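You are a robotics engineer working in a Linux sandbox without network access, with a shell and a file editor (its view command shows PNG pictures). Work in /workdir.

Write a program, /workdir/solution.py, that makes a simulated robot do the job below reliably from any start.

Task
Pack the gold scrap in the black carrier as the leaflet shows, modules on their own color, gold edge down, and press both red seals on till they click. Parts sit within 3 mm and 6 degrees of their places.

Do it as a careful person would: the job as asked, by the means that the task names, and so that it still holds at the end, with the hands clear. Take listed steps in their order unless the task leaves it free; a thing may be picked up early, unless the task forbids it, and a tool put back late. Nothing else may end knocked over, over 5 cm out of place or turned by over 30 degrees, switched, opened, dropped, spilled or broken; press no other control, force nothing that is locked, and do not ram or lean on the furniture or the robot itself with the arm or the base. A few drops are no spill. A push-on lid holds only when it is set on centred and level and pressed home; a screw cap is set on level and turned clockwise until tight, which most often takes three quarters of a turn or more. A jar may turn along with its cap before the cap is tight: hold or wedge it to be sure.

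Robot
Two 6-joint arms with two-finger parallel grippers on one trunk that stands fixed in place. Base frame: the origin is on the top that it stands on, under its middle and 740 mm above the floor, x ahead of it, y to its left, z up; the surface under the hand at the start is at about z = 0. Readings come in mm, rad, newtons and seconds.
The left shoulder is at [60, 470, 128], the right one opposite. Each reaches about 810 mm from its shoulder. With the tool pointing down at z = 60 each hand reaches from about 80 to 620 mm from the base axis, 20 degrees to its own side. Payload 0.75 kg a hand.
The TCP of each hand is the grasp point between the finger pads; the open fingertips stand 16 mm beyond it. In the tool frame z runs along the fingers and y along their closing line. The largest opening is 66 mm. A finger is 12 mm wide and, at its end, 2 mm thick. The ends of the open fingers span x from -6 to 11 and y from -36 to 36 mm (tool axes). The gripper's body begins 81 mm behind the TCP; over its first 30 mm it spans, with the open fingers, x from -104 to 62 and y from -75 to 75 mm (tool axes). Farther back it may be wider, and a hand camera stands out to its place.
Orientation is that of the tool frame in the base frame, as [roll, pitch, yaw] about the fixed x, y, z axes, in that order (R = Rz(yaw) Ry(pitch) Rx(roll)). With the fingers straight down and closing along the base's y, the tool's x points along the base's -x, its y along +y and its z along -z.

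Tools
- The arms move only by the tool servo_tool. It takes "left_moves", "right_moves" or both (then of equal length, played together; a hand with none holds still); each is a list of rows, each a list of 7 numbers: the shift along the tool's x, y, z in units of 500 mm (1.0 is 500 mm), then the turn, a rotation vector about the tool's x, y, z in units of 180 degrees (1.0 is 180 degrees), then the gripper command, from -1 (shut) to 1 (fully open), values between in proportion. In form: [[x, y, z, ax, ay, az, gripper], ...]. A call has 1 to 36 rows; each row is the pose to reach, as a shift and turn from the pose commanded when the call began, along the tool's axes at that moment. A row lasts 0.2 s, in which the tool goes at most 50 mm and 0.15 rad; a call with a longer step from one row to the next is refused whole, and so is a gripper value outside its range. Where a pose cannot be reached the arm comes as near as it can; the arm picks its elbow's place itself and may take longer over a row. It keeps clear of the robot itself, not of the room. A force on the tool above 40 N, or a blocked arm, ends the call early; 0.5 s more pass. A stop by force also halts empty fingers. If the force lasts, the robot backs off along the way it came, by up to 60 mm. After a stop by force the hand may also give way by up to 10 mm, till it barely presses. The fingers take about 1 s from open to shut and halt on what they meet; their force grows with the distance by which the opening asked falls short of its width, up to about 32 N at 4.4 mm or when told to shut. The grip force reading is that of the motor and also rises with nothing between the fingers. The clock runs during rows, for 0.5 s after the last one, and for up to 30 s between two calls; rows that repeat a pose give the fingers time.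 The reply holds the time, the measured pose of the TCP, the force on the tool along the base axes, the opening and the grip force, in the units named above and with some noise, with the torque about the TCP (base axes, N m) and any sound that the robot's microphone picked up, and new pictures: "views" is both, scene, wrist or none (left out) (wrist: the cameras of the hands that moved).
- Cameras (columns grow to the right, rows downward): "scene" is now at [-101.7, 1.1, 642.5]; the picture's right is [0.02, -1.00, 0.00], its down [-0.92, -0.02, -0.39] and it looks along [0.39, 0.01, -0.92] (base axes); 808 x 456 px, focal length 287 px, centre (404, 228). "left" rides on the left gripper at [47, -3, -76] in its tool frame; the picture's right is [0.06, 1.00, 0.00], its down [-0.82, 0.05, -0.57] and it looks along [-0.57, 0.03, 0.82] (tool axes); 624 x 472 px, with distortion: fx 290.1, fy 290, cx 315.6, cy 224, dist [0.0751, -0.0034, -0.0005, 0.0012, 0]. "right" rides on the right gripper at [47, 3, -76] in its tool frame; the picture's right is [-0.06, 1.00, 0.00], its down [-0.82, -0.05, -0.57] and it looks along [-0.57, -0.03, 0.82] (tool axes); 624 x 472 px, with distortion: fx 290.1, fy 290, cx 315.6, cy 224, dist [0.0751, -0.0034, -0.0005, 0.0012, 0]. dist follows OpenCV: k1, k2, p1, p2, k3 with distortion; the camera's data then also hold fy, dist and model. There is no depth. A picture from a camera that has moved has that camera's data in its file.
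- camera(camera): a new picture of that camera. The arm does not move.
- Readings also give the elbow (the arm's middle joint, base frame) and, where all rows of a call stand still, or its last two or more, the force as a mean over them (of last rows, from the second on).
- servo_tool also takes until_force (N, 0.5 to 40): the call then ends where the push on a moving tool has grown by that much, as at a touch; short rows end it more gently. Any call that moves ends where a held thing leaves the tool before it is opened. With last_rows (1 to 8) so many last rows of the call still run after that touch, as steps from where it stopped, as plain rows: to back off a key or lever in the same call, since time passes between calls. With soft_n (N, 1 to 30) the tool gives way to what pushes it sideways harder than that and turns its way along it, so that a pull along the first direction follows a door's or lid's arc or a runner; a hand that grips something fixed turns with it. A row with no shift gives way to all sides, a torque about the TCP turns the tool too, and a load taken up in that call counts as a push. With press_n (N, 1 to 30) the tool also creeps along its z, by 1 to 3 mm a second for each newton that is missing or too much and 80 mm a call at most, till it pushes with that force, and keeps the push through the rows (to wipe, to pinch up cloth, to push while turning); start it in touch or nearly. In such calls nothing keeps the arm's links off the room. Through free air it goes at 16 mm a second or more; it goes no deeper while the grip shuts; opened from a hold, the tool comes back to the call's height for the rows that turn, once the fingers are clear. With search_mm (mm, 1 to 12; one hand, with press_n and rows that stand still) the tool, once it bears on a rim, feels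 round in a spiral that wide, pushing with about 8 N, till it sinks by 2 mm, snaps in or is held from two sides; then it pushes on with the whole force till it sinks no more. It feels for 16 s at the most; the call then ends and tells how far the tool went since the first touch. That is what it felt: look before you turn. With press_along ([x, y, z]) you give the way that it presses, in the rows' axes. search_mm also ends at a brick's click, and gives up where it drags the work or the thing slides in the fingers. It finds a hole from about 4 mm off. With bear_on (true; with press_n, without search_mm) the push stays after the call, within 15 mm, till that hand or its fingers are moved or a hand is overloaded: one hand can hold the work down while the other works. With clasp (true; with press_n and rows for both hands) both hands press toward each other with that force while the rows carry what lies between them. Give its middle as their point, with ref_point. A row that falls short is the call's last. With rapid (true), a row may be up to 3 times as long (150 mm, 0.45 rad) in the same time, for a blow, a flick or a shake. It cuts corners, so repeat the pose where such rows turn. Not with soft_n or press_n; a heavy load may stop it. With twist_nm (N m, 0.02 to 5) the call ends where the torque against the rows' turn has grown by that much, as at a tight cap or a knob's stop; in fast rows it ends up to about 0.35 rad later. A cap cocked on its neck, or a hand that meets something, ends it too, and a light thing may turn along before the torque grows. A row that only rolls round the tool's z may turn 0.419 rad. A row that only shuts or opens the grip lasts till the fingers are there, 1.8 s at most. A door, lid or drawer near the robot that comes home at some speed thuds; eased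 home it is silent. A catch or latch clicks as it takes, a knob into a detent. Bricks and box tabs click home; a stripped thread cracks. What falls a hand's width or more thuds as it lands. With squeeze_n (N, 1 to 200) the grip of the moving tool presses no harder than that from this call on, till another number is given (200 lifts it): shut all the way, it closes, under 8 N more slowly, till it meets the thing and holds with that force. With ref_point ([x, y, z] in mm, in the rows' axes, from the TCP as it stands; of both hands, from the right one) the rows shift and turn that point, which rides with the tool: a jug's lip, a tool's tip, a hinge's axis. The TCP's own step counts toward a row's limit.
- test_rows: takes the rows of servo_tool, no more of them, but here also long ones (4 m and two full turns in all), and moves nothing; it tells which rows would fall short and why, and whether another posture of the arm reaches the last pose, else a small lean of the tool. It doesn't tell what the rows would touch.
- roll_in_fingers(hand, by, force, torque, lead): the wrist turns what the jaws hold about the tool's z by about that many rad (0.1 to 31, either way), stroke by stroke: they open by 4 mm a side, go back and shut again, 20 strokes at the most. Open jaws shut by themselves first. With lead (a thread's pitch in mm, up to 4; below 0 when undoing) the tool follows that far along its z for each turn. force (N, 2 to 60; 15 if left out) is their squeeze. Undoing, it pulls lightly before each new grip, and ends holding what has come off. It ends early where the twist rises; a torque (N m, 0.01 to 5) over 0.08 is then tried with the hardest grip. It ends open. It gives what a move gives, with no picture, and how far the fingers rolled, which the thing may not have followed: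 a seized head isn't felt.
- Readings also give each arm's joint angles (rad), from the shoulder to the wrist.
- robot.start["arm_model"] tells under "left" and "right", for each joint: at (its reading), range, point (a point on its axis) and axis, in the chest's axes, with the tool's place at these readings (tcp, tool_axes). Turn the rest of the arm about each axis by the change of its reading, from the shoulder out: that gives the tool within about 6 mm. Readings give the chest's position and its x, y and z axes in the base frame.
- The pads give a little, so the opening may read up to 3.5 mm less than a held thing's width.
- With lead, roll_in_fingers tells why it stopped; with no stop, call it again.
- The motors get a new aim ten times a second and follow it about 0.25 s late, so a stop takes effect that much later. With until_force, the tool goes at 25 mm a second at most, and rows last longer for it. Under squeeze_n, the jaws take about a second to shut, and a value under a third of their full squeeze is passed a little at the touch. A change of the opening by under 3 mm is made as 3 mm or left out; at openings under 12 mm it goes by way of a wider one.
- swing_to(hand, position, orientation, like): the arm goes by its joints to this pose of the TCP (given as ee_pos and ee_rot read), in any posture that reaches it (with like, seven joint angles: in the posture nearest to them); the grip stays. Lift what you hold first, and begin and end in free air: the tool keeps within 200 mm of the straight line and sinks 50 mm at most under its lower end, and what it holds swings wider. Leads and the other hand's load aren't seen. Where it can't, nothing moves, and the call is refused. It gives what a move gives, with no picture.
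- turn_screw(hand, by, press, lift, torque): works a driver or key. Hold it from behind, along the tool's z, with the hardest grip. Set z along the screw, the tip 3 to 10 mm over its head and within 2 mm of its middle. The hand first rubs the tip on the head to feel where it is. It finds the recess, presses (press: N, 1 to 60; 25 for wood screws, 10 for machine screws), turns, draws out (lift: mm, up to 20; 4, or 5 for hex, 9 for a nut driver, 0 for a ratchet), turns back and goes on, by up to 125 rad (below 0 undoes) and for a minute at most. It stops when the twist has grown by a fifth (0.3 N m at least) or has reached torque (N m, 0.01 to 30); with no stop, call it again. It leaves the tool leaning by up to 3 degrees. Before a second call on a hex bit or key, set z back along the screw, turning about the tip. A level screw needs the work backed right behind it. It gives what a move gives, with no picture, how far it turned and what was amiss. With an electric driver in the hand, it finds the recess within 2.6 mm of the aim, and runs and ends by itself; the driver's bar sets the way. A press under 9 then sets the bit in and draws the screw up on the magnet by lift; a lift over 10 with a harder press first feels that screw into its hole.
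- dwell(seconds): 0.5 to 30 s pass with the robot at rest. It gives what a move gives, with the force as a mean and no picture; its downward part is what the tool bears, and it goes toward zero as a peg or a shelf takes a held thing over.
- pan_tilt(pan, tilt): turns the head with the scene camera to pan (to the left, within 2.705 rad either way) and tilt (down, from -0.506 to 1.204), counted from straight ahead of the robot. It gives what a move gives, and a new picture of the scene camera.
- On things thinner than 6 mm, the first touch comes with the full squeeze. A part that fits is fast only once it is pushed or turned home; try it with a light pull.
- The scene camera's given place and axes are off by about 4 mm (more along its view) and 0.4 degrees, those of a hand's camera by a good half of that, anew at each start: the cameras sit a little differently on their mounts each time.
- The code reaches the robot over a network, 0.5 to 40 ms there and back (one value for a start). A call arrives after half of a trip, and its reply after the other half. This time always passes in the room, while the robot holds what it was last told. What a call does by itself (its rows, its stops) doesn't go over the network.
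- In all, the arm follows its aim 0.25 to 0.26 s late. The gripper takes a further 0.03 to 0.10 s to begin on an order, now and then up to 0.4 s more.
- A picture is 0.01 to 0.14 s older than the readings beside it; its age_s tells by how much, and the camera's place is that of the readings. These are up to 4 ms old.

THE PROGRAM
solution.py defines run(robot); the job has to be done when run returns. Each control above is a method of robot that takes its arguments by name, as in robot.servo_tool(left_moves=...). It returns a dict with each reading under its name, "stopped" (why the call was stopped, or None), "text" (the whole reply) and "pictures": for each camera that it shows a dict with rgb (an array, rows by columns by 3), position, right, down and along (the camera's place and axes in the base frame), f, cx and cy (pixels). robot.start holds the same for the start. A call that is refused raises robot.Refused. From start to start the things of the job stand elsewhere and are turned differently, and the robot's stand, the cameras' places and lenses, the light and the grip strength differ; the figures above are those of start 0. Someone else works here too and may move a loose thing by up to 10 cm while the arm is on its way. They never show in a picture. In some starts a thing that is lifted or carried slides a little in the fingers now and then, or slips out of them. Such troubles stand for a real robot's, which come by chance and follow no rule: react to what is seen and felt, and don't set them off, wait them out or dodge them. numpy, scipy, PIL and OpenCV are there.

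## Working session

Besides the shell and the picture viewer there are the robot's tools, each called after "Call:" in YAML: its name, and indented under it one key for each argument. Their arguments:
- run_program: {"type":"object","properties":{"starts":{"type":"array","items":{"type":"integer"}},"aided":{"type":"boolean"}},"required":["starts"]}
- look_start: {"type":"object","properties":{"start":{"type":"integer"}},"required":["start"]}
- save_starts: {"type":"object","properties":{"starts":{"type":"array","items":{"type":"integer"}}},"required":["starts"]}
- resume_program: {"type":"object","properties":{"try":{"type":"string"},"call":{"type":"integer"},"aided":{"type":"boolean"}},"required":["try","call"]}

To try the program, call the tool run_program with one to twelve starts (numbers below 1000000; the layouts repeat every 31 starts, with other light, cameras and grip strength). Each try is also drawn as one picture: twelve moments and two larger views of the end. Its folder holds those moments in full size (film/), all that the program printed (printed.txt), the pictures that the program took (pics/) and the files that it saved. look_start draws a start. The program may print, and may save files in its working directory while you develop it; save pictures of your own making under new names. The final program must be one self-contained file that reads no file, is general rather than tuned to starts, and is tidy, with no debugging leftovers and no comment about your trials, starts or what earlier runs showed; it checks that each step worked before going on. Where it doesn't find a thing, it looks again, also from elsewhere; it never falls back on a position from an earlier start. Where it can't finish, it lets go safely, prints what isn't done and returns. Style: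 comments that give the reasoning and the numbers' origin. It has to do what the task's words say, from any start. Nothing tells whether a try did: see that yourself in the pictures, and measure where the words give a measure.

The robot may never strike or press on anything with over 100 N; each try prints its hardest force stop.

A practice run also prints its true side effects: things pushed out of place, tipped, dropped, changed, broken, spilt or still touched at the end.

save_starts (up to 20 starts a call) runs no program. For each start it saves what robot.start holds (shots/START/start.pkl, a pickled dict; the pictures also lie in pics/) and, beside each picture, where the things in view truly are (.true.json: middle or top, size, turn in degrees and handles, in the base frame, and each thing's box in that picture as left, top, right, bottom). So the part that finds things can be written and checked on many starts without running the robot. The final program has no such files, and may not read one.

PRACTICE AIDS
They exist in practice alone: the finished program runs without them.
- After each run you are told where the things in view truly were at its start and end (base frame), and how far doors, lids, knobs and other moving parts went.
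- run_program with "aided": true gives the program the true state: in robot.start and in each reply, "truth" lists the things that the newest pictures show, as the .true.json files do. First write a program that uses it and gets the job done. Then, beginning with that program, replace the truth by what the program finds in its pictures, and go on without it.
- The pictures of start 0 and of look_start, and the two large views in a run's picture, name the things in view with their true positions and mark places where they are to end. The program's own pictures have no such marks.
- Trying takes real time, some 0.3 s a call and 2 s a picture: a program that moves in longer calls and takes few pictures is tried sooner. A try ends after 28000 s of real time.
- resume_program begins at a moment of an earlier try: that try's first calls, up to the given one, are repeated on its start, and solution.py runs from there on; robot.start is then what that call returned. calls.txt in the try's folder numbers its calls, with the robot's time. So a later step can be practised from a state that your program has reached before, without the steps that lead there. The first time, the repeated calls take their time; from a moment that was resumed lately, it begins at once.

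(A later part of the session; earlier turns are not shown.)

```bash
cd /workdir && cat src/s4_arms.py src/s5_cell.py
```

```text
# ----------------------------------------------------------------------------
# The arms
# ----------------------------------------------------------------------------
JOINT_ERROR = np.full(6, 0.025)     # readings are off by up to 6 degrees in all, anew at each start
PLAY = np.array([1.0, 1.0, 1.0, 0.004, 0.004, 0.004])       # flex and backlash, which vary with posture
MOUNT_ERROR = np.array([2, 2, 2, 0.003, 0.003, 0.003])
SAG = np.array([0, 0.012, 0.008, 0, 0, 0])                  # shoulder and elbow rest below their aim
# Friction lets each joint stop anywhere within some 4 to 10 mrad of its aim.  Swung out by
# more than twice that and brought back, it always comes from one side and stops repeatably.
SWING = np.array([0.018, 0, 0, 0.025, 0.025, 0.03])
SLACK = np.array([0.004, 0.016, 0.013, 0, 0, 0])            # how far an aim must go back to reverse a joint
ROW_SHIFT, ROW_TURN, ROWS = 40.0, 0.11, 18                  # well inside servo_tool's limits


class Trouble(Exception):
    """A step did not work; it may be tried again."""


def gripper_balls(width):
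    """The gripper as balls (x, y, z, radius) in the tool frame; the radii include some leeway."""
    balls = [(x, y, -93, 24) for x in (-16, 16) for y in range(-60, 61, 20)]                 # rail
    balls += [(48, 0, -81, 21)]                                                              # camera
    balls += [(x, y, z, 24) for x, z in ((-60, -130), (-96, -121)) for y in (-17, 17)]       # bracket
    balls += [(0, 0, z, 50) for z in (-135, -170, -205)]                                     # wrist
    for height in (0, 3, 6, 10, 14, 19, 25, 32, 40, 50, 62, 76):   # the fingers taper to their tips
        half, thick, radius = min(5 + 0.4 * height, 29), min(2 + 0.435 * height, 26), 0.03 * height
        balls += [(TIP[0] + x, side * (width / 2 + y), TIP[2] - height, radius) for side in (-1, 1)
                  for x in np.linspace(-half, half, 4 if height < 12 else 6) for y in (0, thick)]
    return np.array(balls, float)


def moved_balls(T, balls):
    return np.c_[apply(T, balls[:, :3]), balls[:, 3]]


def arm_balls(shoulder, q):
    """Upper arm and forearm, which are about 70 mm thick."""
    upper = shift(*shoulder) @ turn(2, q[0]) @ turn(1, q[1])
    elbow = apply(upper, UPPER_ARM)
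    wrist = apply(upper @ shift(*UPPER_ARM) @ turn(1, q[2]), [0, 0, FOREARM])
    return np.c_[np.vstack([np.linspace(shoulder, elbow, 6)[3:], np.linspace(elbow, wrist, 6)[1:]]), np.full(8, 52)]


def strain(q):
    """How awkward a posture is: infinite beyond the joints' ranges, high with the arm stretched."""
    room = np.minimum(q - JOINT_MIN, JOINT_MAX - q)
    if room.min() < 0:
        return np.inf
    return (np.maximum(0, 1 - room / [0.2, 0.2, 0.6, 0.2, 0.2, 0.2]) ** 2) @ [2, 2, 6, 2, 2, 2]


class Arm:
    """One arm.  Poses are true ones; joint angles and aim are in terms of the readings."""

    def __init__(self, robot, kalman, side):
        self.robot, self.kalman, self.side = robot, kalman, side
        start = robot.start
        self.shoulder = np.add(start["chest position"], start["arm_model"][side]["point"][1])
        self.offsets, self.play, self.mount_error = kalman.add(JOINT_ERROR), kalman.add(PLAY), kalman.add(MOUNT_ERROR)
        self.q = None
        self.read(start)
        self.aim = forward(self.shoulder, self.q)
        self.mount = inv(self.aim) @ camera_pose(start["pictures"][side])
        self.fingers = Thing(kalman, "fingers", EYE, FIXED, self)
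        self.opening, self.lead, self.held, self.grasp = OPEN, -SAG, None, None
        self.parked = self.calibrated = False

    def read(self, reply):
        rot = Rotation.from_euler("xyz", reply[self.side + "_ee_rot"]).as_matrix()
        q = inverse(self.shoulder, pose(rot, reply[self.side + "_ee_pos"]))
        if self.q is not None:
            self.kalman.forget(self.play, PLAY, 0.98 * np.exp(-norm(q - self.q) / 0.5))
        self.q, self.width, self.reply = q, reply[self.side + "_width"], reply

    def world(self, x=None):
        x = self.kalman.x if x is None else x
        return nudged(forward(self.shoulder, self.q + x[self.offsets]), x[self.play])

    def unknowns(self):
        return np.r_[self.offsets, self.play]

    def camera_mount(self, x=None):
        return self.mount @ nudged(EYE, (self.kalman.x if x is None else x)[self.mount_error])

    def joints(self, T):
        """What the joints read with the tool truly at T."""
        return inverse(self.shoulder, nudged(T, -self.kalman.x[self.play])) - self.kalman.x[self.offsets]

    def balls(self, q, gripper):
        true = q + self.kalman.x[self.offsets]
        return np.vstack([moved_balls(forward(self.shoulder, true), gripper), arm_balls(self.shoulder, true)])

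    def work_space(self, T):
        """The room that the arm takes up as it works at T and above."""
        return np.vstack([self.balls(self.joints(raised(T, height)), gripper_balls(OPEN)) for height in (0, 45, 90)])

    def send(self, aims, **options):
        """One servo_tool call through these aims."""
        steps = [inv(self.aim) @ T for T in aims]
        rows = [[*(D[:3, 3] / 500), *(rotvec(D) / np.pi), 2 * self.opening / OPEN - 1] for D in steps]
        self.read(self.robot.servo_tool(**{self.side + "_moves": np.array(rows).tolist()}, **options))
        self.aim, self.parked = aims[-1], False
        if self.reply["stopped"]:       # the robot then holds the place where it stands
            self.aim = forward(self.shoulder, self.q)
        return self.reply["stopped"]

    def follow(self, path, **options):
        """Move through these joint readings, in as many rows as it takes."""
        q, aims = inverse(self.shoulder, self.aim), []
        for goal in path:
            goal = np.clip(goal + self.lead, JOINT_MIN - 0.03, JOINT_MAX + 0.03)
            ends = [forward(self.shoulder, p) for p in np.linspace(q, goal, 5)]
            steps = np.array([gap(a, b) for a, b in zip(ends, ends[1:])])
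            count = int(4 * max(norm(steps[:, :3]).max() / ROW_SHIFT, norm(steps[:, 3:]).max() / ROW_TURN)) + 1
            aims += [forward(self.shoulder, p) for p in np.linspace(q, goal, count + 1)[1:]]
            q = goal
        for i in range(0, len(aims), ROWS):
            stopped = self.send(aims[i:i + ROWS], **options)
            if stopped:
                raise Trouble(f"the {self.side} arm was stopped: {stopped}")

    def glide(self, start, goal, step=3.0):
        """The joint path along a straight line, in rows of step mm."""
        d = gap(goal, start)
        count = int(np.ceil(max(norm(d[:3]), 100 * norm(d[3:])) / step - 1e-6))
        return [self.joints(nudged(start, d * (i + 1) / count)) for i in range(count)]

    def grip(self, opening):
        self.opening = min(opening, OPEN)
        self.send([self.aim])

    def approach(self, T, away, gain):
        """Back off from T, swing every joint to one side, and come in slowly."""
        far, near = self.joints(shift(*(40 * away)) @ T), shift(*(12 * away)) @ T
        back = [self.joints(shift(*(18 * away)) @ T)] if norm(gap(self.world(), T)[:3]) < 15 else []
        self.follow(back + [far, far + SWING, far + SWING, far, self.joints(near), self.joints(near)]
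                    + self.glide(near, T))
        # Where the joints stop short this time, they will the next: lead them by as much.
        self.lead = self.lead + gain * np.clip(self.joints(T) - self.q, -0.02, 0.02)

    def back_off(self, away, distance):
        """Leave in a straight line the way it came, taking up the joints' slack at once."""
        path = self.glide(self.world(), shift(*(distance * away)) @ self.world(), 10)
        slack = SLACK * np.clip((path[1] - self.q) / 0.01, -1, 1)
        self.follow([q + slack for q in path])

    def joint_readings(self, q):
        """All seven joints as the robot counts them: the third is fixed, the left arm is mirrored."""
        sign = -1 if self.side == "left" else 1
        return [sign * q[0], q[1], 0.0, q[2], sign * q[3], q[4], sign * q[5]]

    def park_pose(self):
        """Above the arm's own base, where it hides nothing on the table from the scene camera."""
        side = np.sign(self.shoulder[1])
        return shift(self.shoulder[0], self.shoulder[1], 260) @ turn(2, 0.3 * side) @ shift(190) @ DOWN

    def swing(self, T):
        angles = Rotation.from_matrix(T[:3, :3]).as_euler("xyz")
        self.read(self.robot.swing_to(hand=self.side, position=T[:3, 3].tolist(), orientation=angles.tolist(),
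                                      like=np.array(self.joint_readings(inverse(self.shoulder, T))).tolist()))
        self.aim = forward(self.shoulder, self.q) if self.reply["stopped"] else T


class Obstacles:
    """The table, the things' boxes and the robot's own parts."""

    def __init__(self, placed_boxes, balls=np.zeros((0, 4))):
        self.balls = balls
        self.rot = np.concatenate([np.tile(T[:3, :3], (len(boxes), 1, 1)) for T, boxes in placed_boxes])
        self.middle = np.vstack([apply(T, boxes[:, :3]) for T, boxes in placed_boxes])
        self.half = np.vstack([boxes[:, 3:] for _, boxes in placed_boxes])

    def clearance(self, balls, enough=20.0):
        points, radii = balls[:, :3], balls[:, 3]
        least = min(enough, (points[:, 2] - radii).min())
        reach = np.einsum("nij,nj->ni", abs(self.rot), self.half) + enough
        near = (abs(points[:, None] - self.middle) < reach + radii[:, None, None]).all(2)
        i, n = near.nonzero()
        if len(i):
            out = abs(np.einsum("kij,ki->kj", self.rot[n], points[i] - self.middle[n])) - self.half[n]
            least = min(least, (norm(np.maximum(out, 0)) + np.minimum(out.max(1), 0) - radii[i]).min())
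        if len(self.balls):
            least = min(least, ball_clearance(balls, self.balls))
        return least


def ball_clearance(a, b):
    return (cdist(a[:, :3], b[:, :3]) - a[:, 3:] - b[:, 3]).min()


# ----------------------------------------------------------------------------
# The work cell: what is where, and how to move among it
# ----------------------------------------------------------------------------
HEAD_ERROR = np.array([4, 4, 6, 0.008, 0.008, 0.008])       # 4 mm and 0.4 degrees, as specified
HEAD_TILT = 1.15                                            # shows the table from the trunk to its far edge
STANDING = np.array([2, 2, 0.2, 0.008, 0.008, 0.02])         # a module can lean in its slot
TABLE_MIDDLE = np.array([320.0, 0, 0])


def lies(kind):
    """The ways a thing may wait to be picked up: (pose, doubt), the usual one first."""
    if kind in CHIP_HALF:   # on its foam block, tipped off the block's edge, or on the table
        tipped = shift(z=13) @ turn(0, 35 * DEG)
        return ([(shift(z=PEDESTAL_TOP), RESTING), (EYE, RESTING)]
                + [(turn(2, k * np.pi / 2) @ tipped, PROPPED) for k in range(4)])
    return [(EYE, RESTING)]


class Cell:
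    def __init__(self, robot):
        self.robot, self.kalman = robot, Filter()
        self.arms = [Arm(robot, self.kalman, side) for side in ("left", "right")]
        self.head_error = self.kalman.add(HEAD_ERROR)
        self.things, self.carrier = [], None
        stand = Shape()
        stand.box(0, 0, 62, 62, 0, 700)
        for arm in self.arms:
            stand.box(*arm.shoulder[:2], 100, 100, 0, 25)
            stand.box(*arm.shoulder[:2], 60, 60, 0, 170)
        self.fixtures = [(EYE, stand.boxes)]

    def other(self, arm):
        return self.arms[arm is self.arms[0]]

    def all(self, kind):
        return [t for t in self.things if t.kind == kind]

    def obstacles(self, without=(), beside=None):
        """Everything that is not in a hand; beside an arm, the other arm and its load as well."""
        placed = [(t.world(), t.shape.boxes) for t in self.things
                  if t not in without and (beside is None or t is not beside.held)]
        if beside is None:
            return Obstacles(self.fixtures + placed)
        other = self.other(beside)
        return Obstacles(self.fixtures + placed, other.balls(other.q, gripper_balls(other.width)))

    # -- moving ---------------------------------------------------------------
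    def make_room(self, arm, T):
        """Send the other arm away if it is idle and stands near where this one is to work."""
        other = self.other(arm)
        if not other.held and ball_clearance(arm.work_space(T), other.balls(other.q, gripper_balls(OPEN))) < 15:
            self.park(other)

    def way(self, arm, T):
        """The lowest way to T that keeps clear of everything: (mm to spare, joint path)."""
        gripper = gripper_balls(max(arm.width, arm.opening))
        if arm.held:
            load = apply(arm.held.local(), arm.held.shape.surface(arm.held.shape.extent / 14 + 3))
            gripper = np.vstack([gripper, np.c_[load, np.zeros(len(load))]])
        obstacles, start, goal = self.obstacles(beside=arm), arm.world(), arm.joints(T)
        ends = [obstacles.clearance(arm.balls(q, gripper)) for q in (arm.q, goal)]
        best = (-np.inf, None)
        for level, fold in ((0, 0), (130, 0), (170, 0), (0, 0.3), (170, 0.3), (240, 0), (240, 0.5), (320, 0.5)):
            a, b = (np.clip(arm.joints(raised(P, max(0, level - P[2, 3]))), JOINT_MIN, JOINT_MAX) for P in (start, T))
            middle = np.clip((a + b) / 2 + fold * np.array([0, -1, 0.7, 0, 0.3, 0]), JOINT_MIN, JOINT_MAX)
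            path = [arm.q, a, middle, b, goal]
            steps = np.vstack([np.linspace(p, q, int(abs(q - p).max() / 0.03) + 2) for p, q in zip(path, path[1:])])
            # Near either end the way need only be as free as that end is.
            need = np.minimum(18, np.minimum(ends[0] + 80 * norm(steps - arm.q), ends[1] + 80 * norm(steps - goal)) - 2)
            spare = min(obstacles.clearance(arm.balls(q, gripper)) - n for q, n in zip(steps, need))
            if spare > best[0]:
                best = (spare, [q for p, q in zip(path, path[1:]) if norm(q - p) > 1e-3])
            if spare >= 0:
                break
        return best

    def travel(self, arm, T, yielding=False):
        other = self.other(arm)
        spare, path = self.way(arm, T)
        if spare < 0 and not (yielding or other.held or other.parked):
            self.park(other)
            spare, path = self.way(arm, T)
        if spare < -12:
            raise Trouble(f"the {arm.side} arm has no free way")
        arm.follow(path)

    def park(self, arm):
        if not arm.parked:
            self.travel(arm, arm.park_pose(), yielding=True)
            arm.swing(arm.park_pose())      # an absolute pose, so the aim is known exactly again
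            arm.parked = True

    # -- looking --------------------------------------------------------------
    def look(self, arm):
        picture = self.robot.camera(camera=arm.side)["pictures"][arm.side]
        view = View(picture, lambda x=None: arm.world(x) @ arm.camera_mount(x), np.r_[arm.unknowns(), arm.mount_error])
        if not arm.calibrated and arm.width > OPEN - 1:
            fit = Fit(self.kalman, view, arm.fingers, [])
            if fit.share > 0.6:
                self.kalman.accept(fit)
        view.mask_fingers(arm.camera_mount(), max(arm.width, 0))
        return view

    def overview(self, pan=0.0):
        """A picture from the head, with the empty hands out of the way."""
        for arm in self.arms:
            if not arm.held:
                self.park(arm)
        picture = self.robot.pan_tilt(pan=pan, tilt=HEAD_TILT)["pictures"]["scene"]
        given = camera_pose(picture)
        return View(picture, lambda x=None: given @ nudged(EYE, (self.kalman.x if x is None else x)[self.head_error]),
                    self.head_error)

    def viewpoint(self, point, distances, arms, cost, busy=None):
        """The cheapest (arm, pose) with the point in sight above the fingers; None if there is none."""
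        options, obstacles, gripper = [], self.obstacles(), gripper_balls(OPEN)
        for arm, distance in itertools.product(arms, distances):
            sight = shift(0.3 * distance - 47, 0, 76 - 0.95 * distance)     # 17 degrees off the tool's axis
            for heading, lean in itertools.product(np.arange(0, 360, 20) * DEG, np.array([0, 15, 30, 45]) * DEG):
                T = shift(*point) @ turn(2, heading) @ DOWN @ turn(1, -lean) @ sight
                q = arm.joints(T)
                options.append((strain(q) + 0.3 * norm(q - arm.q) + arm.parked + cost(T @ arm.mount), arm, T))
        for _, arm, T in sorted((o for o in options if o[0] < np.inf), key=lambda option: option[0]):
            balls, ray = arm.balls(arm.joints(T), gripper), np.linspace(apply(T, arm.mount[:3, 3]), point, 30)[:-8]
            if (obstacles.clearance(balls) >= 15 and obstacles.clearance(np.c_[ray, np.zeros(22)]) > 0
                    and (busy is None or ball_clearance(balls, busy) >= 20)):
                return arm, T
        return None

    def look_at(self, point, distance, arms=None, unlike=()):
        """A picture of the point from above, and not from near these earlier camera poses."""
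        def cost(camera):
            alike = any(norm(rotvec(inv(P) @ camera)) < 0.7 for P in unlike)
            return np.inf if alike else 2 * np.arccos(unit(camera[:3, 3] - point)[2])

        found = self.viewpoint(point, [distance], arms or [arm for arm in self.arms if not arm.held], cost)
        if not found:
            raise Trouble("no hand camera can get a view of the place")
        arm, T = found
        if not self.other(arm).held:
            self.park(self.other(arm))
        arm.opening = OPEN
        self.travel(arm, T)
        return self.look(arm)

    def track(self, view, thing, radius=15.0, enough=0.5):
        """Refine a thing that should be in view; if it fits badly there, also try round about."""
        fit, certain = Fit(self.kalman, view, thing, self.things), self.kalman.P.copy()
        if fit.share < 0.85 and fit.expected >= 20 and radius and thing.parent is None:
            guess = align(view, thing.shape, thing.world(), radius, min(10, thing.shape.period / 2))[1]
            self.kalman.loosen(thing.block, RESTING)
            shifted = Fit(self.kalman, view, thing, self.things, guess, 10)
            if shifted.hits > 1.2 * fit.hits + 3 and shifted.share > enough:
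                fit = shifted
            else:
                self.kalman.P = certain
        if fit.share > enough:
            self.kalman.accept(fit)
        return fit.share > enough

    def detect(self, view, thing, middle, radius, enough=0.55):
        """Seek a thing of this kind that is not yet accounted for, and place the thing there."""
        shape, others = thing.shape, [t for t in self.things if t is not thing]
        taken = Obstacles(self.fixtures + [(t.world(), t.shape.boxes) for t in others])
        best, ways = (0, None), lies(thing.kind)
        for seed in seeds(view, shape, apply(ways[0][0], shape.anchor)[2], middle, radius, others)[:8]:
            eye = view.world()[:3, 3]
            for rank, (lie, doubt) in enumerate(ways):
                anchor = apply(lie, shape.anchor)
                on_ray = eye + (seed - eye) * (anchor[2] - eye[2]) / (seed[2] - eye[2])
                _, T = align(view, shape, shift(*(on_ray - anchor)) @ lie, max(8, 0.55 * shape.blob), shape.period / 2)
                if taken.clearance(np.r_[apply(T, shape.boxes[0, :3]), 0][None]) < 2:
                    continue
                trial = Filter(self.kalman)
                fit = Fit(trial, view, Thing(trial, thing.kind, T, doubt), others)
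                score = fit.share - 0.08 * (rank > 0)       # the other ways have more freedom to fit
                if score > best[0] and norm(fit.x[fit.thing.block][3:5]) < 20 * DEG:
                    best = (score, T, doubt)
            if best[0] > 0.8:
                break
        if best[0] < enough:
            return False
        thing.put(*best[1:])
        thing.lost = False
        self.kalman.accept(Fit(self.kalman, view, thing, others))
        if thing not in self.things:
            self.things.append(thing)
        return True

    def hunt(self, thing, near):
        """Look for a thing with the hand cameras, from close to a place outward over the whole table."""
        spots = [np.array([x, y, 0.0]) for x in (120, 320, 520) for y in range(-500, 501, 200)]
        for spot in [near, near] + sorted(spots, key=lambda s: norm(s - near)):
            try:
                view = self.look_at(spot, 260, unlike=[arm.world() @ arm.mount for arm in self.arms if spot is near])
            except Trouble:
                continue
            if self.detect(view, thing, spot, 220):
                return True
        return False

    def find(self, thing, near):
        """Find a thing anew: from the head, from the head turned aside, and then from the hands."""
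        for pan in (0, 0.35 * np.sign(near[1] + 1e-6)):
            if self.detect(self.overview(pan), thing, TABLE_MIDDLE, TABLE_Y):
                return
        if not self.hunt(thing, near):
            raise Trouble(f"the {thing.kind} is nowhere to be seen")

    # -- the first survey -----------------------------------------------------
    def survey(self):
        for arm in self.arms:
            arm.swing(arm.park_pose())
            arm.parked = True
        view, missing = self.overview(), []
        for kind in ("carrier", "leaflet", "rack", "lid", "bar", "seal", "seal") + 2 * ("large chip",):
            thing = Thing(self.kalman, kind, EYE)
            if not self.detect(view, thing, TABLE_MIDDLE, TABLE_Y, 0.45):
                missing.append(thing)
        for thing in missing:
            self.find(thing, TABLE_MIDDLE)
        self.carrier = self.all("carrier")[0]
        for arm in self.arms:
            self.calibrate(arm)
        self.survey_rack()
        self.survey_chips()

    def calibrate(self, arm):
        """Two views of the carrier tell most of what this arm's readings are off by."""
        seen = []
        for radius in (60, 20, 20, 20):
            view = self.look_at(self.carrier.world()[:3, 3], 300, [arm], seen)
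            if self.track(view, self.carrier, radius, 0.7):
                seen.append(view.world())
            else:
                self.find(self.carrier, self.carrier.world()[:3, 3])
            if len(seen) == 2:
                arm.calibrated = True
                return
        raise Trouble(f"the {arm.side} camera does not see the carrier")

    def survey_rack(self):
        rack, seen = self.all("rack")[0], []
        for _ in range(3):
            view = self.look_at(rack.world()[:3, 3], 220, unlike=seen)
            seen.append(view.world())
            self.track(view, rack, 25, 0.3)
            for y in RACK_Y:
                T = rack.world() @ shift(0, y, RACK_FLOOR)
                if all(norm(t.world()[:3, 3] - T[:3, 3]) > 12 for t in self.things if t.kind in MODULES):
                    score, T, kind = max(((*align(view, SHAPES[kind], T, 8, 3), kind) for kind in MODULES),
                                         key=lambda option: option[0])
                    module = Thing(self.kalman, kind, T, STANDING)
                    if score > 0.25 and self.track(view, module, 0, 0.25):
                        self.things.append(module)
            if all(len(self.all(kind)) == 3 for kind in MODULES):
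                break
        self.things.remove(rack)
        self.fixtures.append((rack.world(), rack.shape.boxes))

    def survey_chips(self):
        """The head sees the small chips poorly, but they wait among the large ones."""
        near = np.mean([t.world()[:3, 3] for t in self.all("large chip")], 0)
        for _ in range(2):
            if not self.hunt(Thing(self.kalman, "small chip", EYE), near):
                raise Trouble("a small chip is nowhere to be seen")
        for kind in CHIP_HALF:      # the foam blocks stay when the chips have left
            self.fixtures += [(shift(*t.world()[:2, 3]), np.array([[0, 0, 2, 40, 45, 2], [0, 0, 8, 11, 11, 7.5]]))
                              for t in self.all(kind)]
```

```bash
cd /workdir && cat src/s6_plan.py src/s7_job.py
```

```text
# ----------------------------------------------------------------------------
# Choosing arms and grasps
# ----------------------------------------------------------------------------
HOVER = 60.0                        # this far above a grasp or a seat, a load clears the carrier's posts
LEANS = np.arange(-40, 41, 10) * DEG


class Grasp:
    """A pinch: the tool's pose in the thing's frame, and the opening before and after."""

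    def __init__(self, tips, facing, lean, width, opening, cost=0.0):
        # Leaning lowers one corner of the 10 mm wide tips, so they are raised by as much.
        self.T = shift(*tips) @ facing @ shift(z=-5 * abs(np.sin(lean))) @ turn(1, lean) @ shift(*-TIP)
        self.width, self.opening, self.cost = width, opening, cost + (lean / (25 * DEG)) ** 2
        self.places = True          # whether the hand camera sees enough of the thing to seat it


def grasps(kind):
    quarters = [turn(2, k * np.pi / 2) @ DOWN for k in range(4)]
    if kind in MODULES:
        # On the bare strip under the top edge, and off the middle: there the fingers miss the
        # posts, and the camera can see the near end.  Neighbours stand 20 mm apart.
        found = []
        for x, facing, lean in itertools.product((-54, -44, -32, 32, 44, 54), quarters[::2], LEANS):
            grasp = Grasp((x, 0, MODULE_HEIGHT - 11), facing, lean, 3.0, 16, (abs(x) - 32) / 30)
            grasp.places = x * facing[0, 0] > 0
            found.append(grasp)
        return found
    if kind in CHIP_HALF:
        width = 2 * CHIP_HALF[kind]
        return [Grasp((0, 0, 1.2), facing, lean, width, width + 11) for facing in quarters for lean in LEANS]
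    if kind == "seal":
        return [Grasp((0, 0, 5), turn(2, k * np.pi / 8) @ DOWN, lean, 2 * SEAL_RADIUS, 32)
                for k in range(16) for lean in LEANS]
    tips, width = {"bar": ((0, 0, 4), 15.8), "lid": ((0, 0, LID_TOP + 3), 18)}[kind]
    return [Grasp(tips, facing, lean, width, 34) for facing in quarters[::2] for lean in LEANS]


def turned_copies(kind, T):
    """All the poses in which a thing looks the same as in T."""
    count = min(16, 360 // SHAPES[kind].period)
    return [T @ turn(2, 2 * np.pi * k / count) for k in range(count)]


def reach_cost(arm, T):
    return max(strain(arm.joints(T)), strain(arm.joints(raised(T, HOVER))))


def tightness(clearance):
    return np.inf if clearance < 0.3 else 3 * max(0, 1 - clearance / 6) ** 2


def cheapest(options, extra):
    """The best of (cost, ...) options once a slow extra cost is added; None if all are infinite."""
    best = (np.inf, None)
    for option in sorted(options, key=lambda option: option[0]):
        if option[0] >= best[0]:
            break
        cost = option[0] + extra(*option[1:])
        if cost < best[0]:
            best = (cost, *option[1:])
    return best if best[0] < np.inf else None


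class Planner:
    """Ways to bring one thing from where it is to one of its goals."""

    def __init__(self, cell, thing):
        self.cell, self.thing, self.grasps = cell, thing, grasps(thing.kind)
        self.obstacles = cell.obstacles(without=[thing])

    def stances(self, arm, T, placing):
        """(cost, grasp) for each grasp with which the arm gets at the thing in pose T."""
        options = [(reach_cost(arm, T @ g.T), g) for g in self.grasps if g.places or not placing]
        return [(cost, g) for cost, g in options if cost < np.inf]

    def crowding(self, arm, tool, opening):
        return tightness(self.obstacles.clearance(arm.balls(arm.joints(tool), gripper_balls(opening))))

    def direct(self, start, goals, arms=None):
        """(cost, arm, grasp, goal): one arm picks the thing up and sets it down."""
        options = [(cost + g.cost + reach_cost(arm, goal @ g.T) + 0.3 * arm.parked, arm, g, goal)
                   for arm in arms or self.cell.arms for cost, g in self.stances(arm, start, True) for goal in goals]
        picking = functools.lru_cache(None)(lambda arm, g: self.crowding(arm, start @ g.T, g.opening))
        return cheapest(options, lambda arm, g, goal: picking(arm, g) + self.crowding(arm, goal @ g.T, g.opening))

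    def relay(self, start, goals):
        """(cost, arm, grasp, spot): set it down on a free spot from which the other arm can go on."""
        outline = self.thing.shape.surface(10)
        outline = np.c_[outline[:, :2], np.full(len(outline), 30), np.full(len(outline), 28)]
        low = outline - (0, 0, 27, 28)
        spots = [shift(x, y) @ turn(2, a) for x in range(100, 460, 20) for y in range(-160, 161, 20)
                 for a in (0, np.pi / 2)]
        spots = [T for T in spots if self.obstacles.clearance(moved_balls(T, outline)) > 0
                 and self.obstacles.clearance(moved_balls(T, low * (1.5, 1.5, 1, 1))) > 2]
        spots.sort(key=lambda T: max(norm(T[:3, 3] - arm.shoulder) for arm in self.cell.arms))
        options = []
        for spot in spots[:24:3]:
            first = self.direct(start, turned_copies(self.thing.kind, spot))
            second = first and self.direct(spot, goals)
            if second:
                options.append((first[0] + second[0], *first[1:]))
        return min(options, key=lambda option: option[0], default=None)

    def handover(self, start, goals, held=None):
        """(cost, giver, grasp, meeting pose, taker's grasp): pass the thing from hand to hand."""
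        options = []
        for giver in [self.thing.parent] if held else self.cell.arms:
            taker = self.cell.other(giver)
            gives = [(0, held)] if held else [(cost + g.cost + self.crowding(giver, start @ g.T, g.opening), g)
                                              for cost, g in self.stances(giver, start, False)]
            takes = [(cost + g.cost + self.crowding(taker, goal @ g.T, g.opening), g)
                     for goal in goals for cost, g in self.stances(taker, goal, True)]
            options += [(a + b, giver, give, take) for a, give in gives for b, take in takes]

        def extra(giver, give, take):
            apart = ball_clearance(moved_balls(give.T, gripper_balls(give.opening)),
                                   moved_balls(take.T, gripper_balls(take.opening)))
            return np.inf if apart < 14 else (self.meeting(giver, give, take) or [np.inf])[0]
        best = cheapest(options, extra)
        return best and (*best[:3], self.meeting(*best[1:])[1], best[3])

    @functools.lru_cache(None)
    def meeting(self, giver, give, take):
        """(cost, pose of the thing) at which both hands can hold it at ease, low over the table."""
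        taker, options = self.cell.other(giver), []
        up = -unit(give.T[:3, 2] + take.T[:3, 2])
        level = pose(Rotation.align_vectors([[0, 0, 1]], [up])[0].as_matrix())
        for x, y, heading in itertools.product((190, 250, 310), (-60, 0, 60), np.arange(0, 360, 20) * DEG):
            T = shift(x, y, 85) @ turn(2, heading) @ level
            options.append((strain(giver.joints(raised(T @ give.T, 30))) + strain(taker.joints(raised(T @ take.T, 50))), T))

        def extra(T):
            a, b = (arm.balls(arm.joints(T @ g.T), gripper_balls(g.opening)) for arm, g in ((giver, give), (taker, take)))
            return 0 if min(ball_clearance(a, b), self.obstacles.clearance(np.vstack([a, b]))) >= 14 else np.inf
        return cheapest(options, extra)


# ----------------------------------------------------------------------------
# The job
# ----------------------------------------------------------------------------
# The leaflet's steps: what goes where, in the carrier's frame.
STEPS = ([(MODULES[i // 3], shift(x, 0, FLOOR) @ turn(2, np.pi / 2)) for i, x in enumerate(SLOT_X)]
         + [(kind, shift(PAD_X[kind], y, PAD_TOP)) for kind in PAD_X for y in (-PAD_Y, PAD_Y)]
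         + [("bar", shift(BAR_X, 0, FLOOR + MODULE_HEIGHT)), ("lid", shift(z=FLOOR))]
         + [("seal", shift(x, 0, FLOOR + TAB_TOP)) for x in (-STUD_X, STUD_X)])
# For each kind: how far above its seat it first meets the carrier, and how exactly it is aimed there.
ENTRY = {"green module": (SLOT_TOP - FLOOR, 1.5), "blue module": (SLOT_TOP - FLOOR, 1.5),
         "large chip": (GUIDE_TOP - PAD_TOP - PINS, 0.7), "small chip": (GUIDE_TOP - PAD_TOP - PINS, 0.7),
         "bar": (POST_TOP - FLOOR - MODULE_HEIGHT, 1.0), "lid": (STUD_TOP - FLOOR, 1.5),
         "seal": (STUD_TOP - FLOOR - TAB_TOP, 0.8)}
# A load's pose in the tool frame: the pads fix all but sliding and pivoting between them.
IN_GRIP = np.array([1.5, 0.3, 1.5, 0.006, 0.03, 0.004])
SLID = np.array([4, 0.2, 4, 0.004, 0.1, 0.004])
JOSTLED = np.array([1.5, 1.5, 0, 0, 0, 0.01])               # the carrier is loose and yields to any push
LET_GO = np.array([1.5, 1.5, 2, 0.04, 0.04, 0.03])


def footprint(thing):
    x, y, z, half_x, half_y, half_z = thing.shape.boxes[0]
    if thing.kind == "seal":
        half_x = half_y = 0
    return np.c_[rectangle(x, y, half_x, half_y), np.full(4, z - half_z)]


class Packer:
    def __init__(self, robot):
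        self.robot, self.cell = robot, Cell(robot)
        self.kalman = self.cell.kalman
        self.watchers = []

    # -- exact positioning ----------------------------------------------------
    def home_in(self, arm, target, points, tolerance, observe, away=UP):
        """Approach again and again until these tool points are within tolerance of their place."""
        def miss():
            off = apply(arm.world(), points) - apply(target(), points)
            along = off @ away
            return max(norm(off - np.outer(along, away)).max() / tolerance, abs(along).max() / 2.5)

        arm.approach(shift(*(7 * away)) @ target(), away, 1.0)      # the first may miss by 6 mm any way
        observe()
        for attempt in range(14):
            arm.approach(target(), away, 0.6 if attempt < 2 else 0.4)
            allowed = 1 + max(0, attempt - 3) / 8
            if miss() < allowed:        # the readings alone show when to go round again
                observe()
                if miss() < 1.2 * allowed:
                    return
        raise Trouble(f"the {arm.side} hand does not settle where it should")

    def sight(self, arm, thing):
        if not self.cell.track(self.cell.look(arm), thing, enough=0.3):
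            thing.lost = thing.parent is None
            raise Trouble(f"the {thing.kind} is not where it was")

    def check_grip(self, arm):
        thing = arm.held
        if arm.width < max(1.2, arm.grasp.width - 5):               # the pads give by up to 3.5 mm
            thing.put(thing.world(), PROPPED)
            thing.lost, arm.held = True, None
            raise Trouble(f"the {thing.kind} has slipped out")

    def check_load(self, arm, view):
        """See how the load sits in the fingers now."""
        self.check_grip(arm)
        thing, things = arm.held, self.cell.things
        self.kalman.loosen(thing.block, SLID / 20)
        loosened = Filter(self.kalman)
        loosened.loosen(thing.block, SLID)
        fit, slid = Fit(self.kalman, view, thing, things), Fit(loosened, view, thing, things, limit=24)
        if slid.evidence > 1.15 * fit.evidence + 0.2 and slid.share > 0.35:
            self.kalman.P, fit = loosened.P, slid
        if fit.share > 0.3:
            self.kalman.accept(fit)
        return fit.share > 0.3

    def check_own_load(self, arm):
        self.check_grip(arm)
        if arm.held.kind not in MODULES:    # a module shows its own hand's camera only its rim
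            self.check_load(arm, self.cell.look(arm))

    # -- taking and leaving ---------------------------------------------------
    def take(self, arm, thing, grasp, away=UP):
        """From a first look at a distance to closed fingers."""
        def target(height):
            return shift(*(height * away)) @ thing.world() @ grasp.T

        arm.opening = OPEN
        self.cell.make_room(arm, target(0))
        self.cell.travel(arm, target(HOVER))
        self.sight(arm, thing)
        arm.grip(grasp.opening)
        tips = TIP + np.array([[0, -1, 0], [0, 1, 0]]) * grasp.opening / 2
        self.home_in(arm, lambda: target(6), tips, 1.8, lambda: None, away)
        arm.follow(arm.glide(target(6), target(0)))
        arm.grip(0)
        if not max(1.2, grasp.width - 5) < arm.width < grasp.width + 3:
            arm.grip(grasp.opening)
            arm.back_off(away, HOVER)
            thing.lost = thing.parent is None
            raise Trouble(f"the fingers missed the {thing.kind}")
        # Closing centres the thing and squares it to the pads; the rest stays as it was.
        in_hand = gap(inv(arm.world()) @ thing.world(), inv(grasp.T))
        thing.put(nudged(inv(grasp.T), in_hand * [1, 0, 1, 0, 1, 0]), IN_GRIP, arm)
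        arm.held, arm.grasp = thing, grasp

    def pick(self, arm, thing, grasp):
        self.take(arm, thing, grasp)
        arm.back_off(UP, HOVER)
        self.check_own_load(arm)

    def release(self, arm):
        arm.follow([arm.q])             # stop pressing first, or the hand would jump as it opens
        thing, T = arm.held, arm.held.world()
        arm.grip(arm.grasp.opening)
        arm.held = None
        thing.put(T, LET_GO)
        arm.back_off(UP, HOVER)
        arm.grip(OPEN)

    def set_down(self, arm, spot):
        """Leave the load on a free spot of the table."""
        thing = arm.held
        self.cell.make_room(arm, spot @ inv(thing.local()))
        self.cell.travel(arm, raised(spot @ inv(thing.local()), HOVER))
        self.check_own_load(arm)
        T = spot @ inv(thing.local())
        self.home_in(arm, lambda: raised(T, 6), apply(thing.local(), footprint(thing)), 3, lambda: None)
        arm.follow(arm.glide(raised(T, 6), raised(T, -1)))
        self.release(arm)
        thing.put(spot, RESTING)
        self.sight(arm, thing)

    def hand_over(self, giver, meeting, grasp):
        thing, taker, given = giver.held, self.cell.other(giver), giver.grasp
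        self.cell.park(taker)
        self.cell.travel(giver, meeting @ inv(thing.local()))
        self.check_own_load(giver)
        self.take(taker, thing, grasp, -(thing.world() @ grasp.T)[:3, 2])
        giver.held = None
        giver.grip(given.opening)
        giver.back_off(-giver.world()[:3, 2], HOVER)
        giver.opening = OPEN
        self.cell.park(giver)
        self.check_own_load(taker)

    # -- seating --------------------------------------------------------------
    def post_watcher(self, arm, goal):
        """Bring the other hand's camera to where it sees the load at its goal from the side."""
        thing, other = arm.held, self.cell.other(arm)
        point = apply(goal, thing.shape.boxes[0, :3])

        def cost(camera):
            ray = camera[:3, 3] - point
            facing = abs(unit(ray) @ goal[:3, 1]) if thing.kind in MODULES else 1
            return norm(ray) / 100 + 6 * (1 - facing) if facing > 0.55 else np.inf

        found = self.cell.viewpoint(point, (220, 270, 320, 370), [other], cost,
                                    arm.work_space(goal @ inv(thing.local())))
        self.watchers = [other] if found else []
        if found:
            other.opening = OPEN
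            self.cell.travel(*found)

    def observe(self, arm, thing):
        """Refine the carrier and the part in work with both cameras; whether the part was seen."""
        seen = []
        for eye in [arm] + self.watchers:
            view = self.cell.look(eye)
            carrier = self.cell.track(view, self.cell.carrier, enough=0.4)
            if eye is arm and thing.kind in MODULES:
                seen.append((carrier, False))
            else:
                seen.append((carrier, self.check_load(arm, view) if arm.held
                             else self.cell.track(view, thing, 0, 0.3)))
        carrier, part = np.any(seen, 0)
        if not carrier:
            self.cell.carrier.lost = True
            raise Trouble("the carrier is not where it was")
        return part

    def misfit(self, thing, seat):
        """How far each corner of the thing is from its place."""
        return apply(thing.world(), footprint(thing)) - apply(self.cell.carrier.world() @ seat, footprint(thing))

    def lower(self, arm, seat, entry, away):
        """Lower the load from entry (carrier's frame), and ease it toward its seat wherever it catches."""
        thing, carrier = arm.held, self.cell.carrier
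        depth = ENTRY[thing.kind][0]
        start = carrier.world() @ entry @ inv(thing.local())
        goal = shift(*(-away * (depth + 5) / away[2])) @ start
        arm.follow(arm.glide(start, goal))
        for _ in range(8):
            self.kalman.loosen(carrier.block, JOSTLED)
            self.observe(arm, thing)
            off = self.misfit(thing, seat)
            if off[:, 2].max() < min(depth / 2, 4):
                return
            # The arm yields about 1 N a millimetre: 6 mm below the hand is a light push.
            sink = np.clip(goal[2, 3] - arm.world()[2, 3] + 6, 0, 3)
            slide = -off.mean(0)[:2]
            start, goal = goal, shift(*(unit(slide) * np.clip(1.5 * norm(slide), 0, 2.5)), -sink) @ goal
            arm.follow(arm.glide(start, goal))
        arm.back_off(UP, 40)
        raise Trouble(f"the {thing.kind} does not go down into its place")

    def insert(self, arm, seat):
        thing, carrier = arm.held, self.cell.carrier
        depth, tolerance = ENTRY[thing.kind]
        entry, away = raised(seat, depth + 4), UP
        if thing.kind in MODULES:
            # The slot's end walls have no lead-in.  So the end by the fingers goes in first, 2.5 mm
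            # short of its wall, and on a slant that brings it to the wall before the other end is in.
            end = np.sign(arm.grasp.T[0, 3])
            corner, slope = np.array([end * MODULE_HALF, 0, 0]), 0.2
            entry = (entry @ shift(-end * (2.5 + 4 * slope)) @ shift(*corner) @ turn(1, end * 4 * DEG)
                     @ shift(*-corner))
            away = unit(UP - end * slope * (carrier.world() @ seat)[:3, 0])

        def target():
            return carrier.world() @ entry @ inv(thing.local())

        self.cell.make_room(arm, carrier.world() @ seat @ inv(thing.local()))
        self.cell.travel(arm, raised(target(), 42))
        self.post_watcher(arm, carrier.world() @ seat)
        self.observe(arm, thing)
        self.home_in(arm, target, apply(thing.local(), footprint(thing)), tolerance,
                     lambda: self.observe(arm, thing), away)
        if thing.kind == "seal":
            arm.follow(arm.glide(target(), raised(target(), -8)))
            arm.send([arm.aim] * 10, press_n=28, press_along=(arm.world()[:3, :3].T @ -UP).tolist())
            self.observe(arm, thing)
        else:
            self.lower(arm, seat, entry, away)
        self.release(arm)
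        self.kalman.loosen(carrier.block, JOSTLED)
        thing.put(seat, LET_GO, carrier)
        seen = self.observe(arm, thing)
        self.report(thing, seat, seen)

    def report(self, thing, seat, seen):
        pass

    # -- the steps ------------------------------------------------------------
    def fetch(self, thing, seat):
        """Get the thing into a hand that can seat it."""
        cell = self.cell
        for _ in range(3):
            planner, start = Planner(cell, thing), thing.world()
            goals = turned_copies(thing.kind, cell.carrier.world() @ seat)
            direct = planner.direct(start, goals)
            detour = None
            if not direct or direct[0] > 7:
                detour = (planner.handover if thing.kind in MODULES else planner.relay)(start, goals)
            if detour and (not direct or detour[0] + 5 < direct[0]):
                _, arm, grasp, place, *taken = detour
                self.pick(arm, thing, grasp)
                if taken:
                    self.hand_over(arm, place, *taken)
                    return
                self.set_down(arm, place)
            elif direct:
                self.pick(direct[1], thing, direct[2])
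                return
        raise Trouble(f"no hand can bring the {thing.kind} to its place")

    def pack(self, thing, seat):
        cell = self.cell
        for lost in (t for t in (cell.carrier, thing) if t.lost):
            cell.find(lost, lost.world()[:3, 3])
        if not any(arm.held for arm in cell.arms):
            self.fetch(thing, seat)
        arm, planner = thing.parent, Planner(cell, thing)

        def cost(copy):
            tool = cell.carrier.world() @ copy @ arm.grasp.T
            return reach_cost(arm, tool) + planner.crowding(arm, tool, arm.grasp.opening)

        self.insert(arm, min(turned_copies(thing.kind, seat), key=cost))
        thing.packed = True

    def regroup(self):
        for arm in self.cell.arms:
            try:
                if arm.held:
                    self.check_grip(arm)
            except Trouble as trouble:
                print(trouble)
            if arm.world()[2, 3] < 75:
                arm.back_off(UP, 50)

    def work(self):
        self.cell.survey()
        for kind, seat in STEPS:
            goal = self.cell.carrier.world() @ seat
            thing = min((t for t in self.cell.all(kind) if not t.packed), key=lambda t: norm(gap(t.world(), goal)[:2]))
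            for _ in range(3):
                try:
                    self.pack(thing, seat)
                    break
                except Trouble as trouble:
                    print(trouble)
                    self.regroup()
            if not thing.packed:
                thing.packed = True
                for arm in self.cell.arms:
                    if arm.held:
                        self.release(arm)
        for arm in self.cell.arms:
            self.cell.park(arm)


def run(robot):
    Packer(robot).work()
```

```bash
cd /workdir && cat dev/debug.py dev/lib.py dev/lg.sh dev/ov.py dev/ed.py build.sh; ls runs; ls runs/013_start0 | head -30
```

```text
# ============================ development only ===============================
import pickle, time, traceback, os
np.set_printoptions(suppress=True, precision=2, linewidth=220)
_LOG = open('log.txt', 'w'); _D = dict(cell=None, n=0, calls=0, t=0.0, truth=None, depth=0)
def L(*a): print(f"{_D['t']:6.1f} #{_D['calls']}", *a, file=_LOG, flush=True)
class _Rob:
    def __init__(s, r): s._r = r; s.start = r.start; s.Refused = r.Refused
    def __getattr__(s, name):
        f = getattr(s._r, name)
        def g(**kw):
            try: r = f(**kw)
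            except Exception as e: L('   !!', name, 'refused', e); raise
            _D['calls'] += 1; _D['t'] = r.get('time', _D['t'])
            if r.get('pictures'): _D['truth'] = r.get('truth'); _D['pic'] = list(r['pictures'].values())[0]
            odd = [l for l in r['text'].split('\n') if l and not l.startswith(('left_', 'right_', 'chest', 'head', 'time', 'truth', 'left joints allow', 'right joints allow'))]
            if name not in ('camera', 'pan_tilt') and (odd or r['stopped']): L('   !!', name, r['stopped'], odd)
            return r
        return g
class _P(pickle.Pickler):
    def persistent_id(s, o):
        if isinstance(o, _Rob): return 'robot'
        if isinstance(o, Shape): return 'shape ' + next((k for k, v in SHAPES.items() if v is o), '')
        if isinstance(o, type) and o.__module__ == __name__: return 'class ' + o.__name__
def _name(t): return f"{t.kind}{[u for u in _D['cell'].things if u.kind == t.kind].index(t) if t in _D['cell'].things else '?'}"
def _fmt(T):
    return f"{T[:3, 3].round(1)} yaw {np.degrees(np.arctan2(T[1, 0], T[0, 0])):.1f} tilt {np.degrees(np.arccos(np.clip(T[2, 2], -1, 1))):.1f}"
_NM = {'carrier': 'shipping carrier', 'green module': 'memory module', 'blue module': 'memory module', 'large chip': 'large ceramic chip', 'small chip': 'small ceramic chip', 'bar': 'keeper bar', 'lid': 'carrier lid', 'seal': 'press seal'}
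_H = {'carrier': 26, 'green module': 15, 'blue module': 15, 'large chip': 4, 'small chip': 4, 'bar': 7.8, 'lid': 37, 'seal': 8.3}
def _truth(t):
    tr = _D['truth']
    if not tr or t.kind not in _NM: return ''
    tr = [o for o in (tr if isinstance(tr, list) else tr['things']) if o['name'] == _NM[t.kind]]
    if not tr: return ''
    c = apply(t.world(), [0, 0, _H[t.kind]]); o = min(tr, key=lambda o: norm(c - o['centre']))
    return f"ERR {(c - o['centre']).round(1)} true yaw {o['yaw']} tilt {o['tilt']}"
def _overlay(view, extra=()):
    im = (255 * (view.rgb[:, :, ::-1] / 255.) ** 0.65).astype('uint8').copy(); ts = _D['cell'].things + [t for t in extra if t not in _D['cell'].things]
    for t in ts:
        rows, uv, n = view.outline(t.shape, inv(view.world()) @ t.world(), [(inv(view.world()) @ o.world(), o.shape.boxes) for o in ts if o is not t])
        for u in uv: im[int(round(u[1])), int(round(u[0]))] = (0, 255, 255)
    cv2.imwrite(f"ov{view.n:03d}.jpg", im, [cv2.IMWRITE_JPEG_QUALITY, 93])
def _wrap(cls, name, before=None, after=None):
    f = getattr(cls, name)
    def g(s, *a, **k):
        if before: before(s, *a, **k)
        r = f(s, *a, **k)
        if after: after(r, s, *a, **k)
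        return r
    setattr(cls, name, g)
def _snap(view, cell, arm=None, **k):
    _D['n'] += 1; view.n = _D['n']; side = arm.side if isinstance(arm, Arm) else 'scene'
    keep = [a.reply for a in cell.arms]
    for a in cell.arms: a.reply = None
    pic = dict(_D['pic']); pic['rgb'] = cv2.imencode('.png', pic['rgb'])[1]
    with open(f"st{view.n:03d}.pkl", 'wb') as f: _P(f).dump(dict(cell=cell, side=side, pic=pic, truth=_D['truth'], call=_D['calls']))
    for a, r in zip(cell.arms, keep): a.reply = r
    L(f"  look {view.n} {side}"); _overlay(view)
_wrap(Cell, 'look', after=_snap); _wrap(Cell, 'overview', after=_snap)
_wrap(Cell, '__init__', before=lambda s, r: _D.update(cell=s))
_FITS = []
_wrap(Fit, '__init__', after=lambda r, s, *a, **k: _FITS.append(f"{s.hits}/{s.expected}e{s.evidence:.1f}s{s.surprise:.1f}"))
def _tr(r, cell, view, t, *a, **k):
    L(f"   {'ok  ' if r else 'FAIL'} {_name(t)} {' '.join(_FITS[-4:])} {_fmt(t.world())}", f"nudge {cell.kalman.x[t.block] * [1, 1, 1, 57.3, 57.3, 57.3]}" if isinstance(t.parent, Arm) else '', _truth(t)); _overlay(view, [t])
for n in ('track', 'detect'): _wrap(Cell, n, before=lambda *a, **k: _FITS.clear(), after=_tr)
def _ap(r, arm, T, *a, **k): L(f"  approach {arm.side[0]} miss {gap(arm.world(), T) * [1, 1, 1, 1e3, 1e3, 1e3]} lead {(arm.lead * 1e3).round(0)} q2 {arm.q[2]:.2f}")
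_wrap(Arm, 'approach', after=_ap)
_wrap(Arm, 'grip', after=lambda r, arm, o: L(f"  grip {arm.side[0]} {o:.0f} -> {arm.width} F {arm.reply[arm.side + '_grasp_force']}"))
def _mf(r, s, t, seat):
    arm = t.parent if isinstance(t.parent, Arm) else None
    L(f"  misfit {r.mean(0).round(1)} z {r[:, 2].round(1)}", f"F {arm.reply[arm.side + '_force']} w {arm.width} aim-q {gap(arm.aim, forward(arm.shoulder, arm.q + arm.lead))[:3].round(1)}" if arm else '')
_wrap(Packer, 'misfit', after=_mf)
_wrap(Packer, 'check_load', before=lambda *a: _FITS.clear(), after=lambda r, s, arm, view: _tr(r, s.cell, view, arm.held))
if hasattr(Packer, 'report'): _wrap(Packer, 'report', before=lambda s, t, seat, seen: s.misfit(t, seat))
def _arg(a):
    if isinstance(a, Arm): return a.side
    if isinstance(a, Thing): return _name(a)
    if isinstance(a, Grasp): return f"G({apply(a.T, TIP).round(0)} z {a.T[:3, 2]} x {a.T[:3, 0]})"
    if isinstance(a, np.ndarray) and a.shape == (4, 4): return _fmt(a)
    return str(a)[:60]
for cls, names in ((Packer, 'pack take set_down hand_over insert release lower regroup post_watcher'), (Cell, 'park find hunt calibrate')):
    for n in names.split():
        if hasattr(cls, n): _wrap(cls, n, before=lambda s, *a, n=n, **k: None if n == 'park' and a[0].parked else L(n.upper() if n == 'pack' else n, *map(_arg, a)))
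_wrap(Trouble, '__init__', before=lambda s, *a: L('TROUBLE', *a))
_run = run
def run(robot):
    t0 = time.time()
    try: _run(_Rob(robot))
    except Exception: traceback.print_exc(limit=-4); L(traceback.format_exc())
    L('END real', round(time.time() - t0), 'cpu', round(time.process_time()), [(a.side, (a.kalman.x[a.offsets] * 1e3).round(0), a.kalman.x[a.mount_error]) for a in _D['cell'].arms])
"""loads the src parts as one module S, plus truth and drawing helpers"""
import glob,types,json,pickle,sys,time,numpy as np,cv2
sys.path.insert(0,'/workdir/dev')
from vw import *
np.set_printoptions(suppress=True,precision=2,linewidth=200)
S=types.ModuleType('S'); sys.modules['S']=S
for f in sorted(glob.glob('/workdir/src/s[0-9]*.py')): exec(compile(open(f).read(),f,'exec'),S.__dict__)
NAMES={'shipping carrier':'carrier','memory module':'module','large ceramic chip':'large chip','small ceramic chip':'small chip','keeper bar':'bar','carrier lid':'lid','press seal':'seal','packing leaflet':'leaflet'}
def shot(s):
    return pickle.load(open(f'/workdir/shots/{s}/start.pkl','rb')),json.load(open(f'/workdir/shots/{s}/pics/000_scene.true.json'))['things']
def campose(p):
    return S.pose(S.Rotation.from_matrix(np.array([p['right'],p['down'],p['along']]).T).as_matrix(),p['position'])
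def yaw(T): return np.degrees(np.arctan2(T[1,0],T[0,0]))
def overlay(view,things,k=1,g=0.7,col=(0,255,255)):
    im=cv2.resize(gam(np.ascontiguousarray(view.rgb[:,:,::-1]),g),None,fx=k,fy=k,interpolation=cv2.INTER_CUBIC)
    for t in things:
        X=S.inv(view.world())@t.world()
        rows,uv,n=view.outline(t.shape,X,[(S.inv(view.world())@o.world(),o.shape.boxes) for o in things if o is not t],masked=t.kind!='fingers')
        for u in uv: cv2.circle(im,tuple(int(round(c)) for c in (u+.5)*k-.5),0 if k<2 else 1,col,-1)
    return im
class _U(pickle.Unpickler):
    def persistent_load(s,p):
        if p=='robot': return None
        k,n=p.split(' ',1)
        return getattr(S,n) if k=='class' else S.SHAPES.get(n)
def restore(run,n):
    """cell, view (as Cell.look/overview would give it), record"""
    d=_U(open(glob.glob(f'/workdir/runs/{run}*')[0]+f'/st{n:03d}.pkl','rb')).load(); c=d['cell']; p=d['pic']; p['rgb']=cv2.imdecode(p['rgb'],1)
    if d['side']=='scene':
        C=S.camera_pose(p); v=S.View(p,lambda x=None:C@S.nudged(S.EYE,(c.kalman.x if x is None else x)[c.head_error]),c.head_error)
    else:
        a=d['arm']=c.arms[d['side']=='right']
        v=S.View(p,lambda x=None:a.world(x)@a.camera_mount(x),np.r_[a.unknowns(),a.mount_error]); v.mask_fingers(a.camera_mount(),max(a.width,0))
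    return c,v,d
def fmt(T): return f"{T[:3,3].round(1)} yaw {yaw(T):.1f} tilt {np.degrees(np.arccos(np.clip(T[2,2],-1,1))):.1f}"
#!/bin/sh
# lg.sh run from to : compact log
f=$(ls -d /workdir/runs/$1* | head -1)/log.txt
awk -v a=${2:-0} -v b=${3:-99999} '$1+0>=a && $1+0<=b && $2 ~ /^#/' $f | sed -E 's/^ *([0-9]+)\.[0-9] #[0-9]+ +/\1 /; s/\[ +/[/g; s/ +/ /g; s/\. / /g; s/ \]/]/g; s/ module/M/g; s/ chip/C/g; s/ tilt 0.0//; s/true yaw/ty/; s/-0 /0 /g' | cut -c1-${W:-190}
"""ov.py run n n n ... [c=cols] [k=scale] : overlays side by side (wrist pictures turned upright)"""
import sys,glob; from vw import *
a=[x for x in sys.argv[2:] if '=' not in x]; o=dict(x.split('=') for x in sys.argv[2:] if '=' in x)
ims=[]
for n in a:
    run,n=n.split(':') if ':' in n else (sys.argv[1],n)
    im=cv2.imread(glob.glob(f'/workdir/runs/{run}*')[0]+f'/ov{int(n):03d}.jpg')
    if 'crop' in o: u0,v0,u1,v1=map(int,o['crop'].split(',')); im=im[v0:v1,u0:u1]
    k=float(o.get('k',1)); im=cv2.resize(im,None,fx=k,fy=k,interpolation=cv2.INTER_AREA if k<1 else cv2.INTER_CUBIC)
    cv2.putText(im,n,(4,16),0,.55,(255,255,255),2); ims.append(im)
cv2.imwrite('/workdir/v/a.png',grid(ims,int(o.get('c',min(3,len(ims))))))
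def sub(f,a,b):
    f='/workdir/src/'+f; s=open(f).read(); assert s.count(a)==1,(f,a,s.count(a)); open(f,'w').write(s.replace(a,b))
def between(f,a,b,new):
    f='/workdir/src/'+f; s=open(f).read(); i=s.index(a); j=s.index(b,i) if b else len(s); open(f,'w').write(s[:i]+new+s[j:])
#!/bin/sh
cd /workdir; cat src/s[0-9]*.py > solution.py
[ "$1" = final ] || cat dev/debug.py $1 >> solution.py
python3 -m py_compile solution.py && wc -l solution.py
003_start0
004_start8
005_start3
005_start8
006_start8
007_start8
008_start3
008_start8
009_start21
009_start25
009_start7
010_start0
011_start0
012_start3
012_start8
013_start0
013_start13
calls.txt
film
film.png
log.txt
ov001.jpg
ov002.jpg
ov003.jpg
ov004.jpg
ov005.jpg
ov006.jpg
ov007.jpg
ov008.jpg
ov009.jpg
ov010.jpg
ov011.jpg
ov012.jpg
ov013.jpg
ov014.jpg
ov015.jpg
ov016.jpg
ov017.jpg
ov018.jpg
ov019.jpg
ov020.jpg
ov021.jpg
ov022.jpg
ov023.jpg
ov024.jpg
ov025.jpg
ov026.jpg
```

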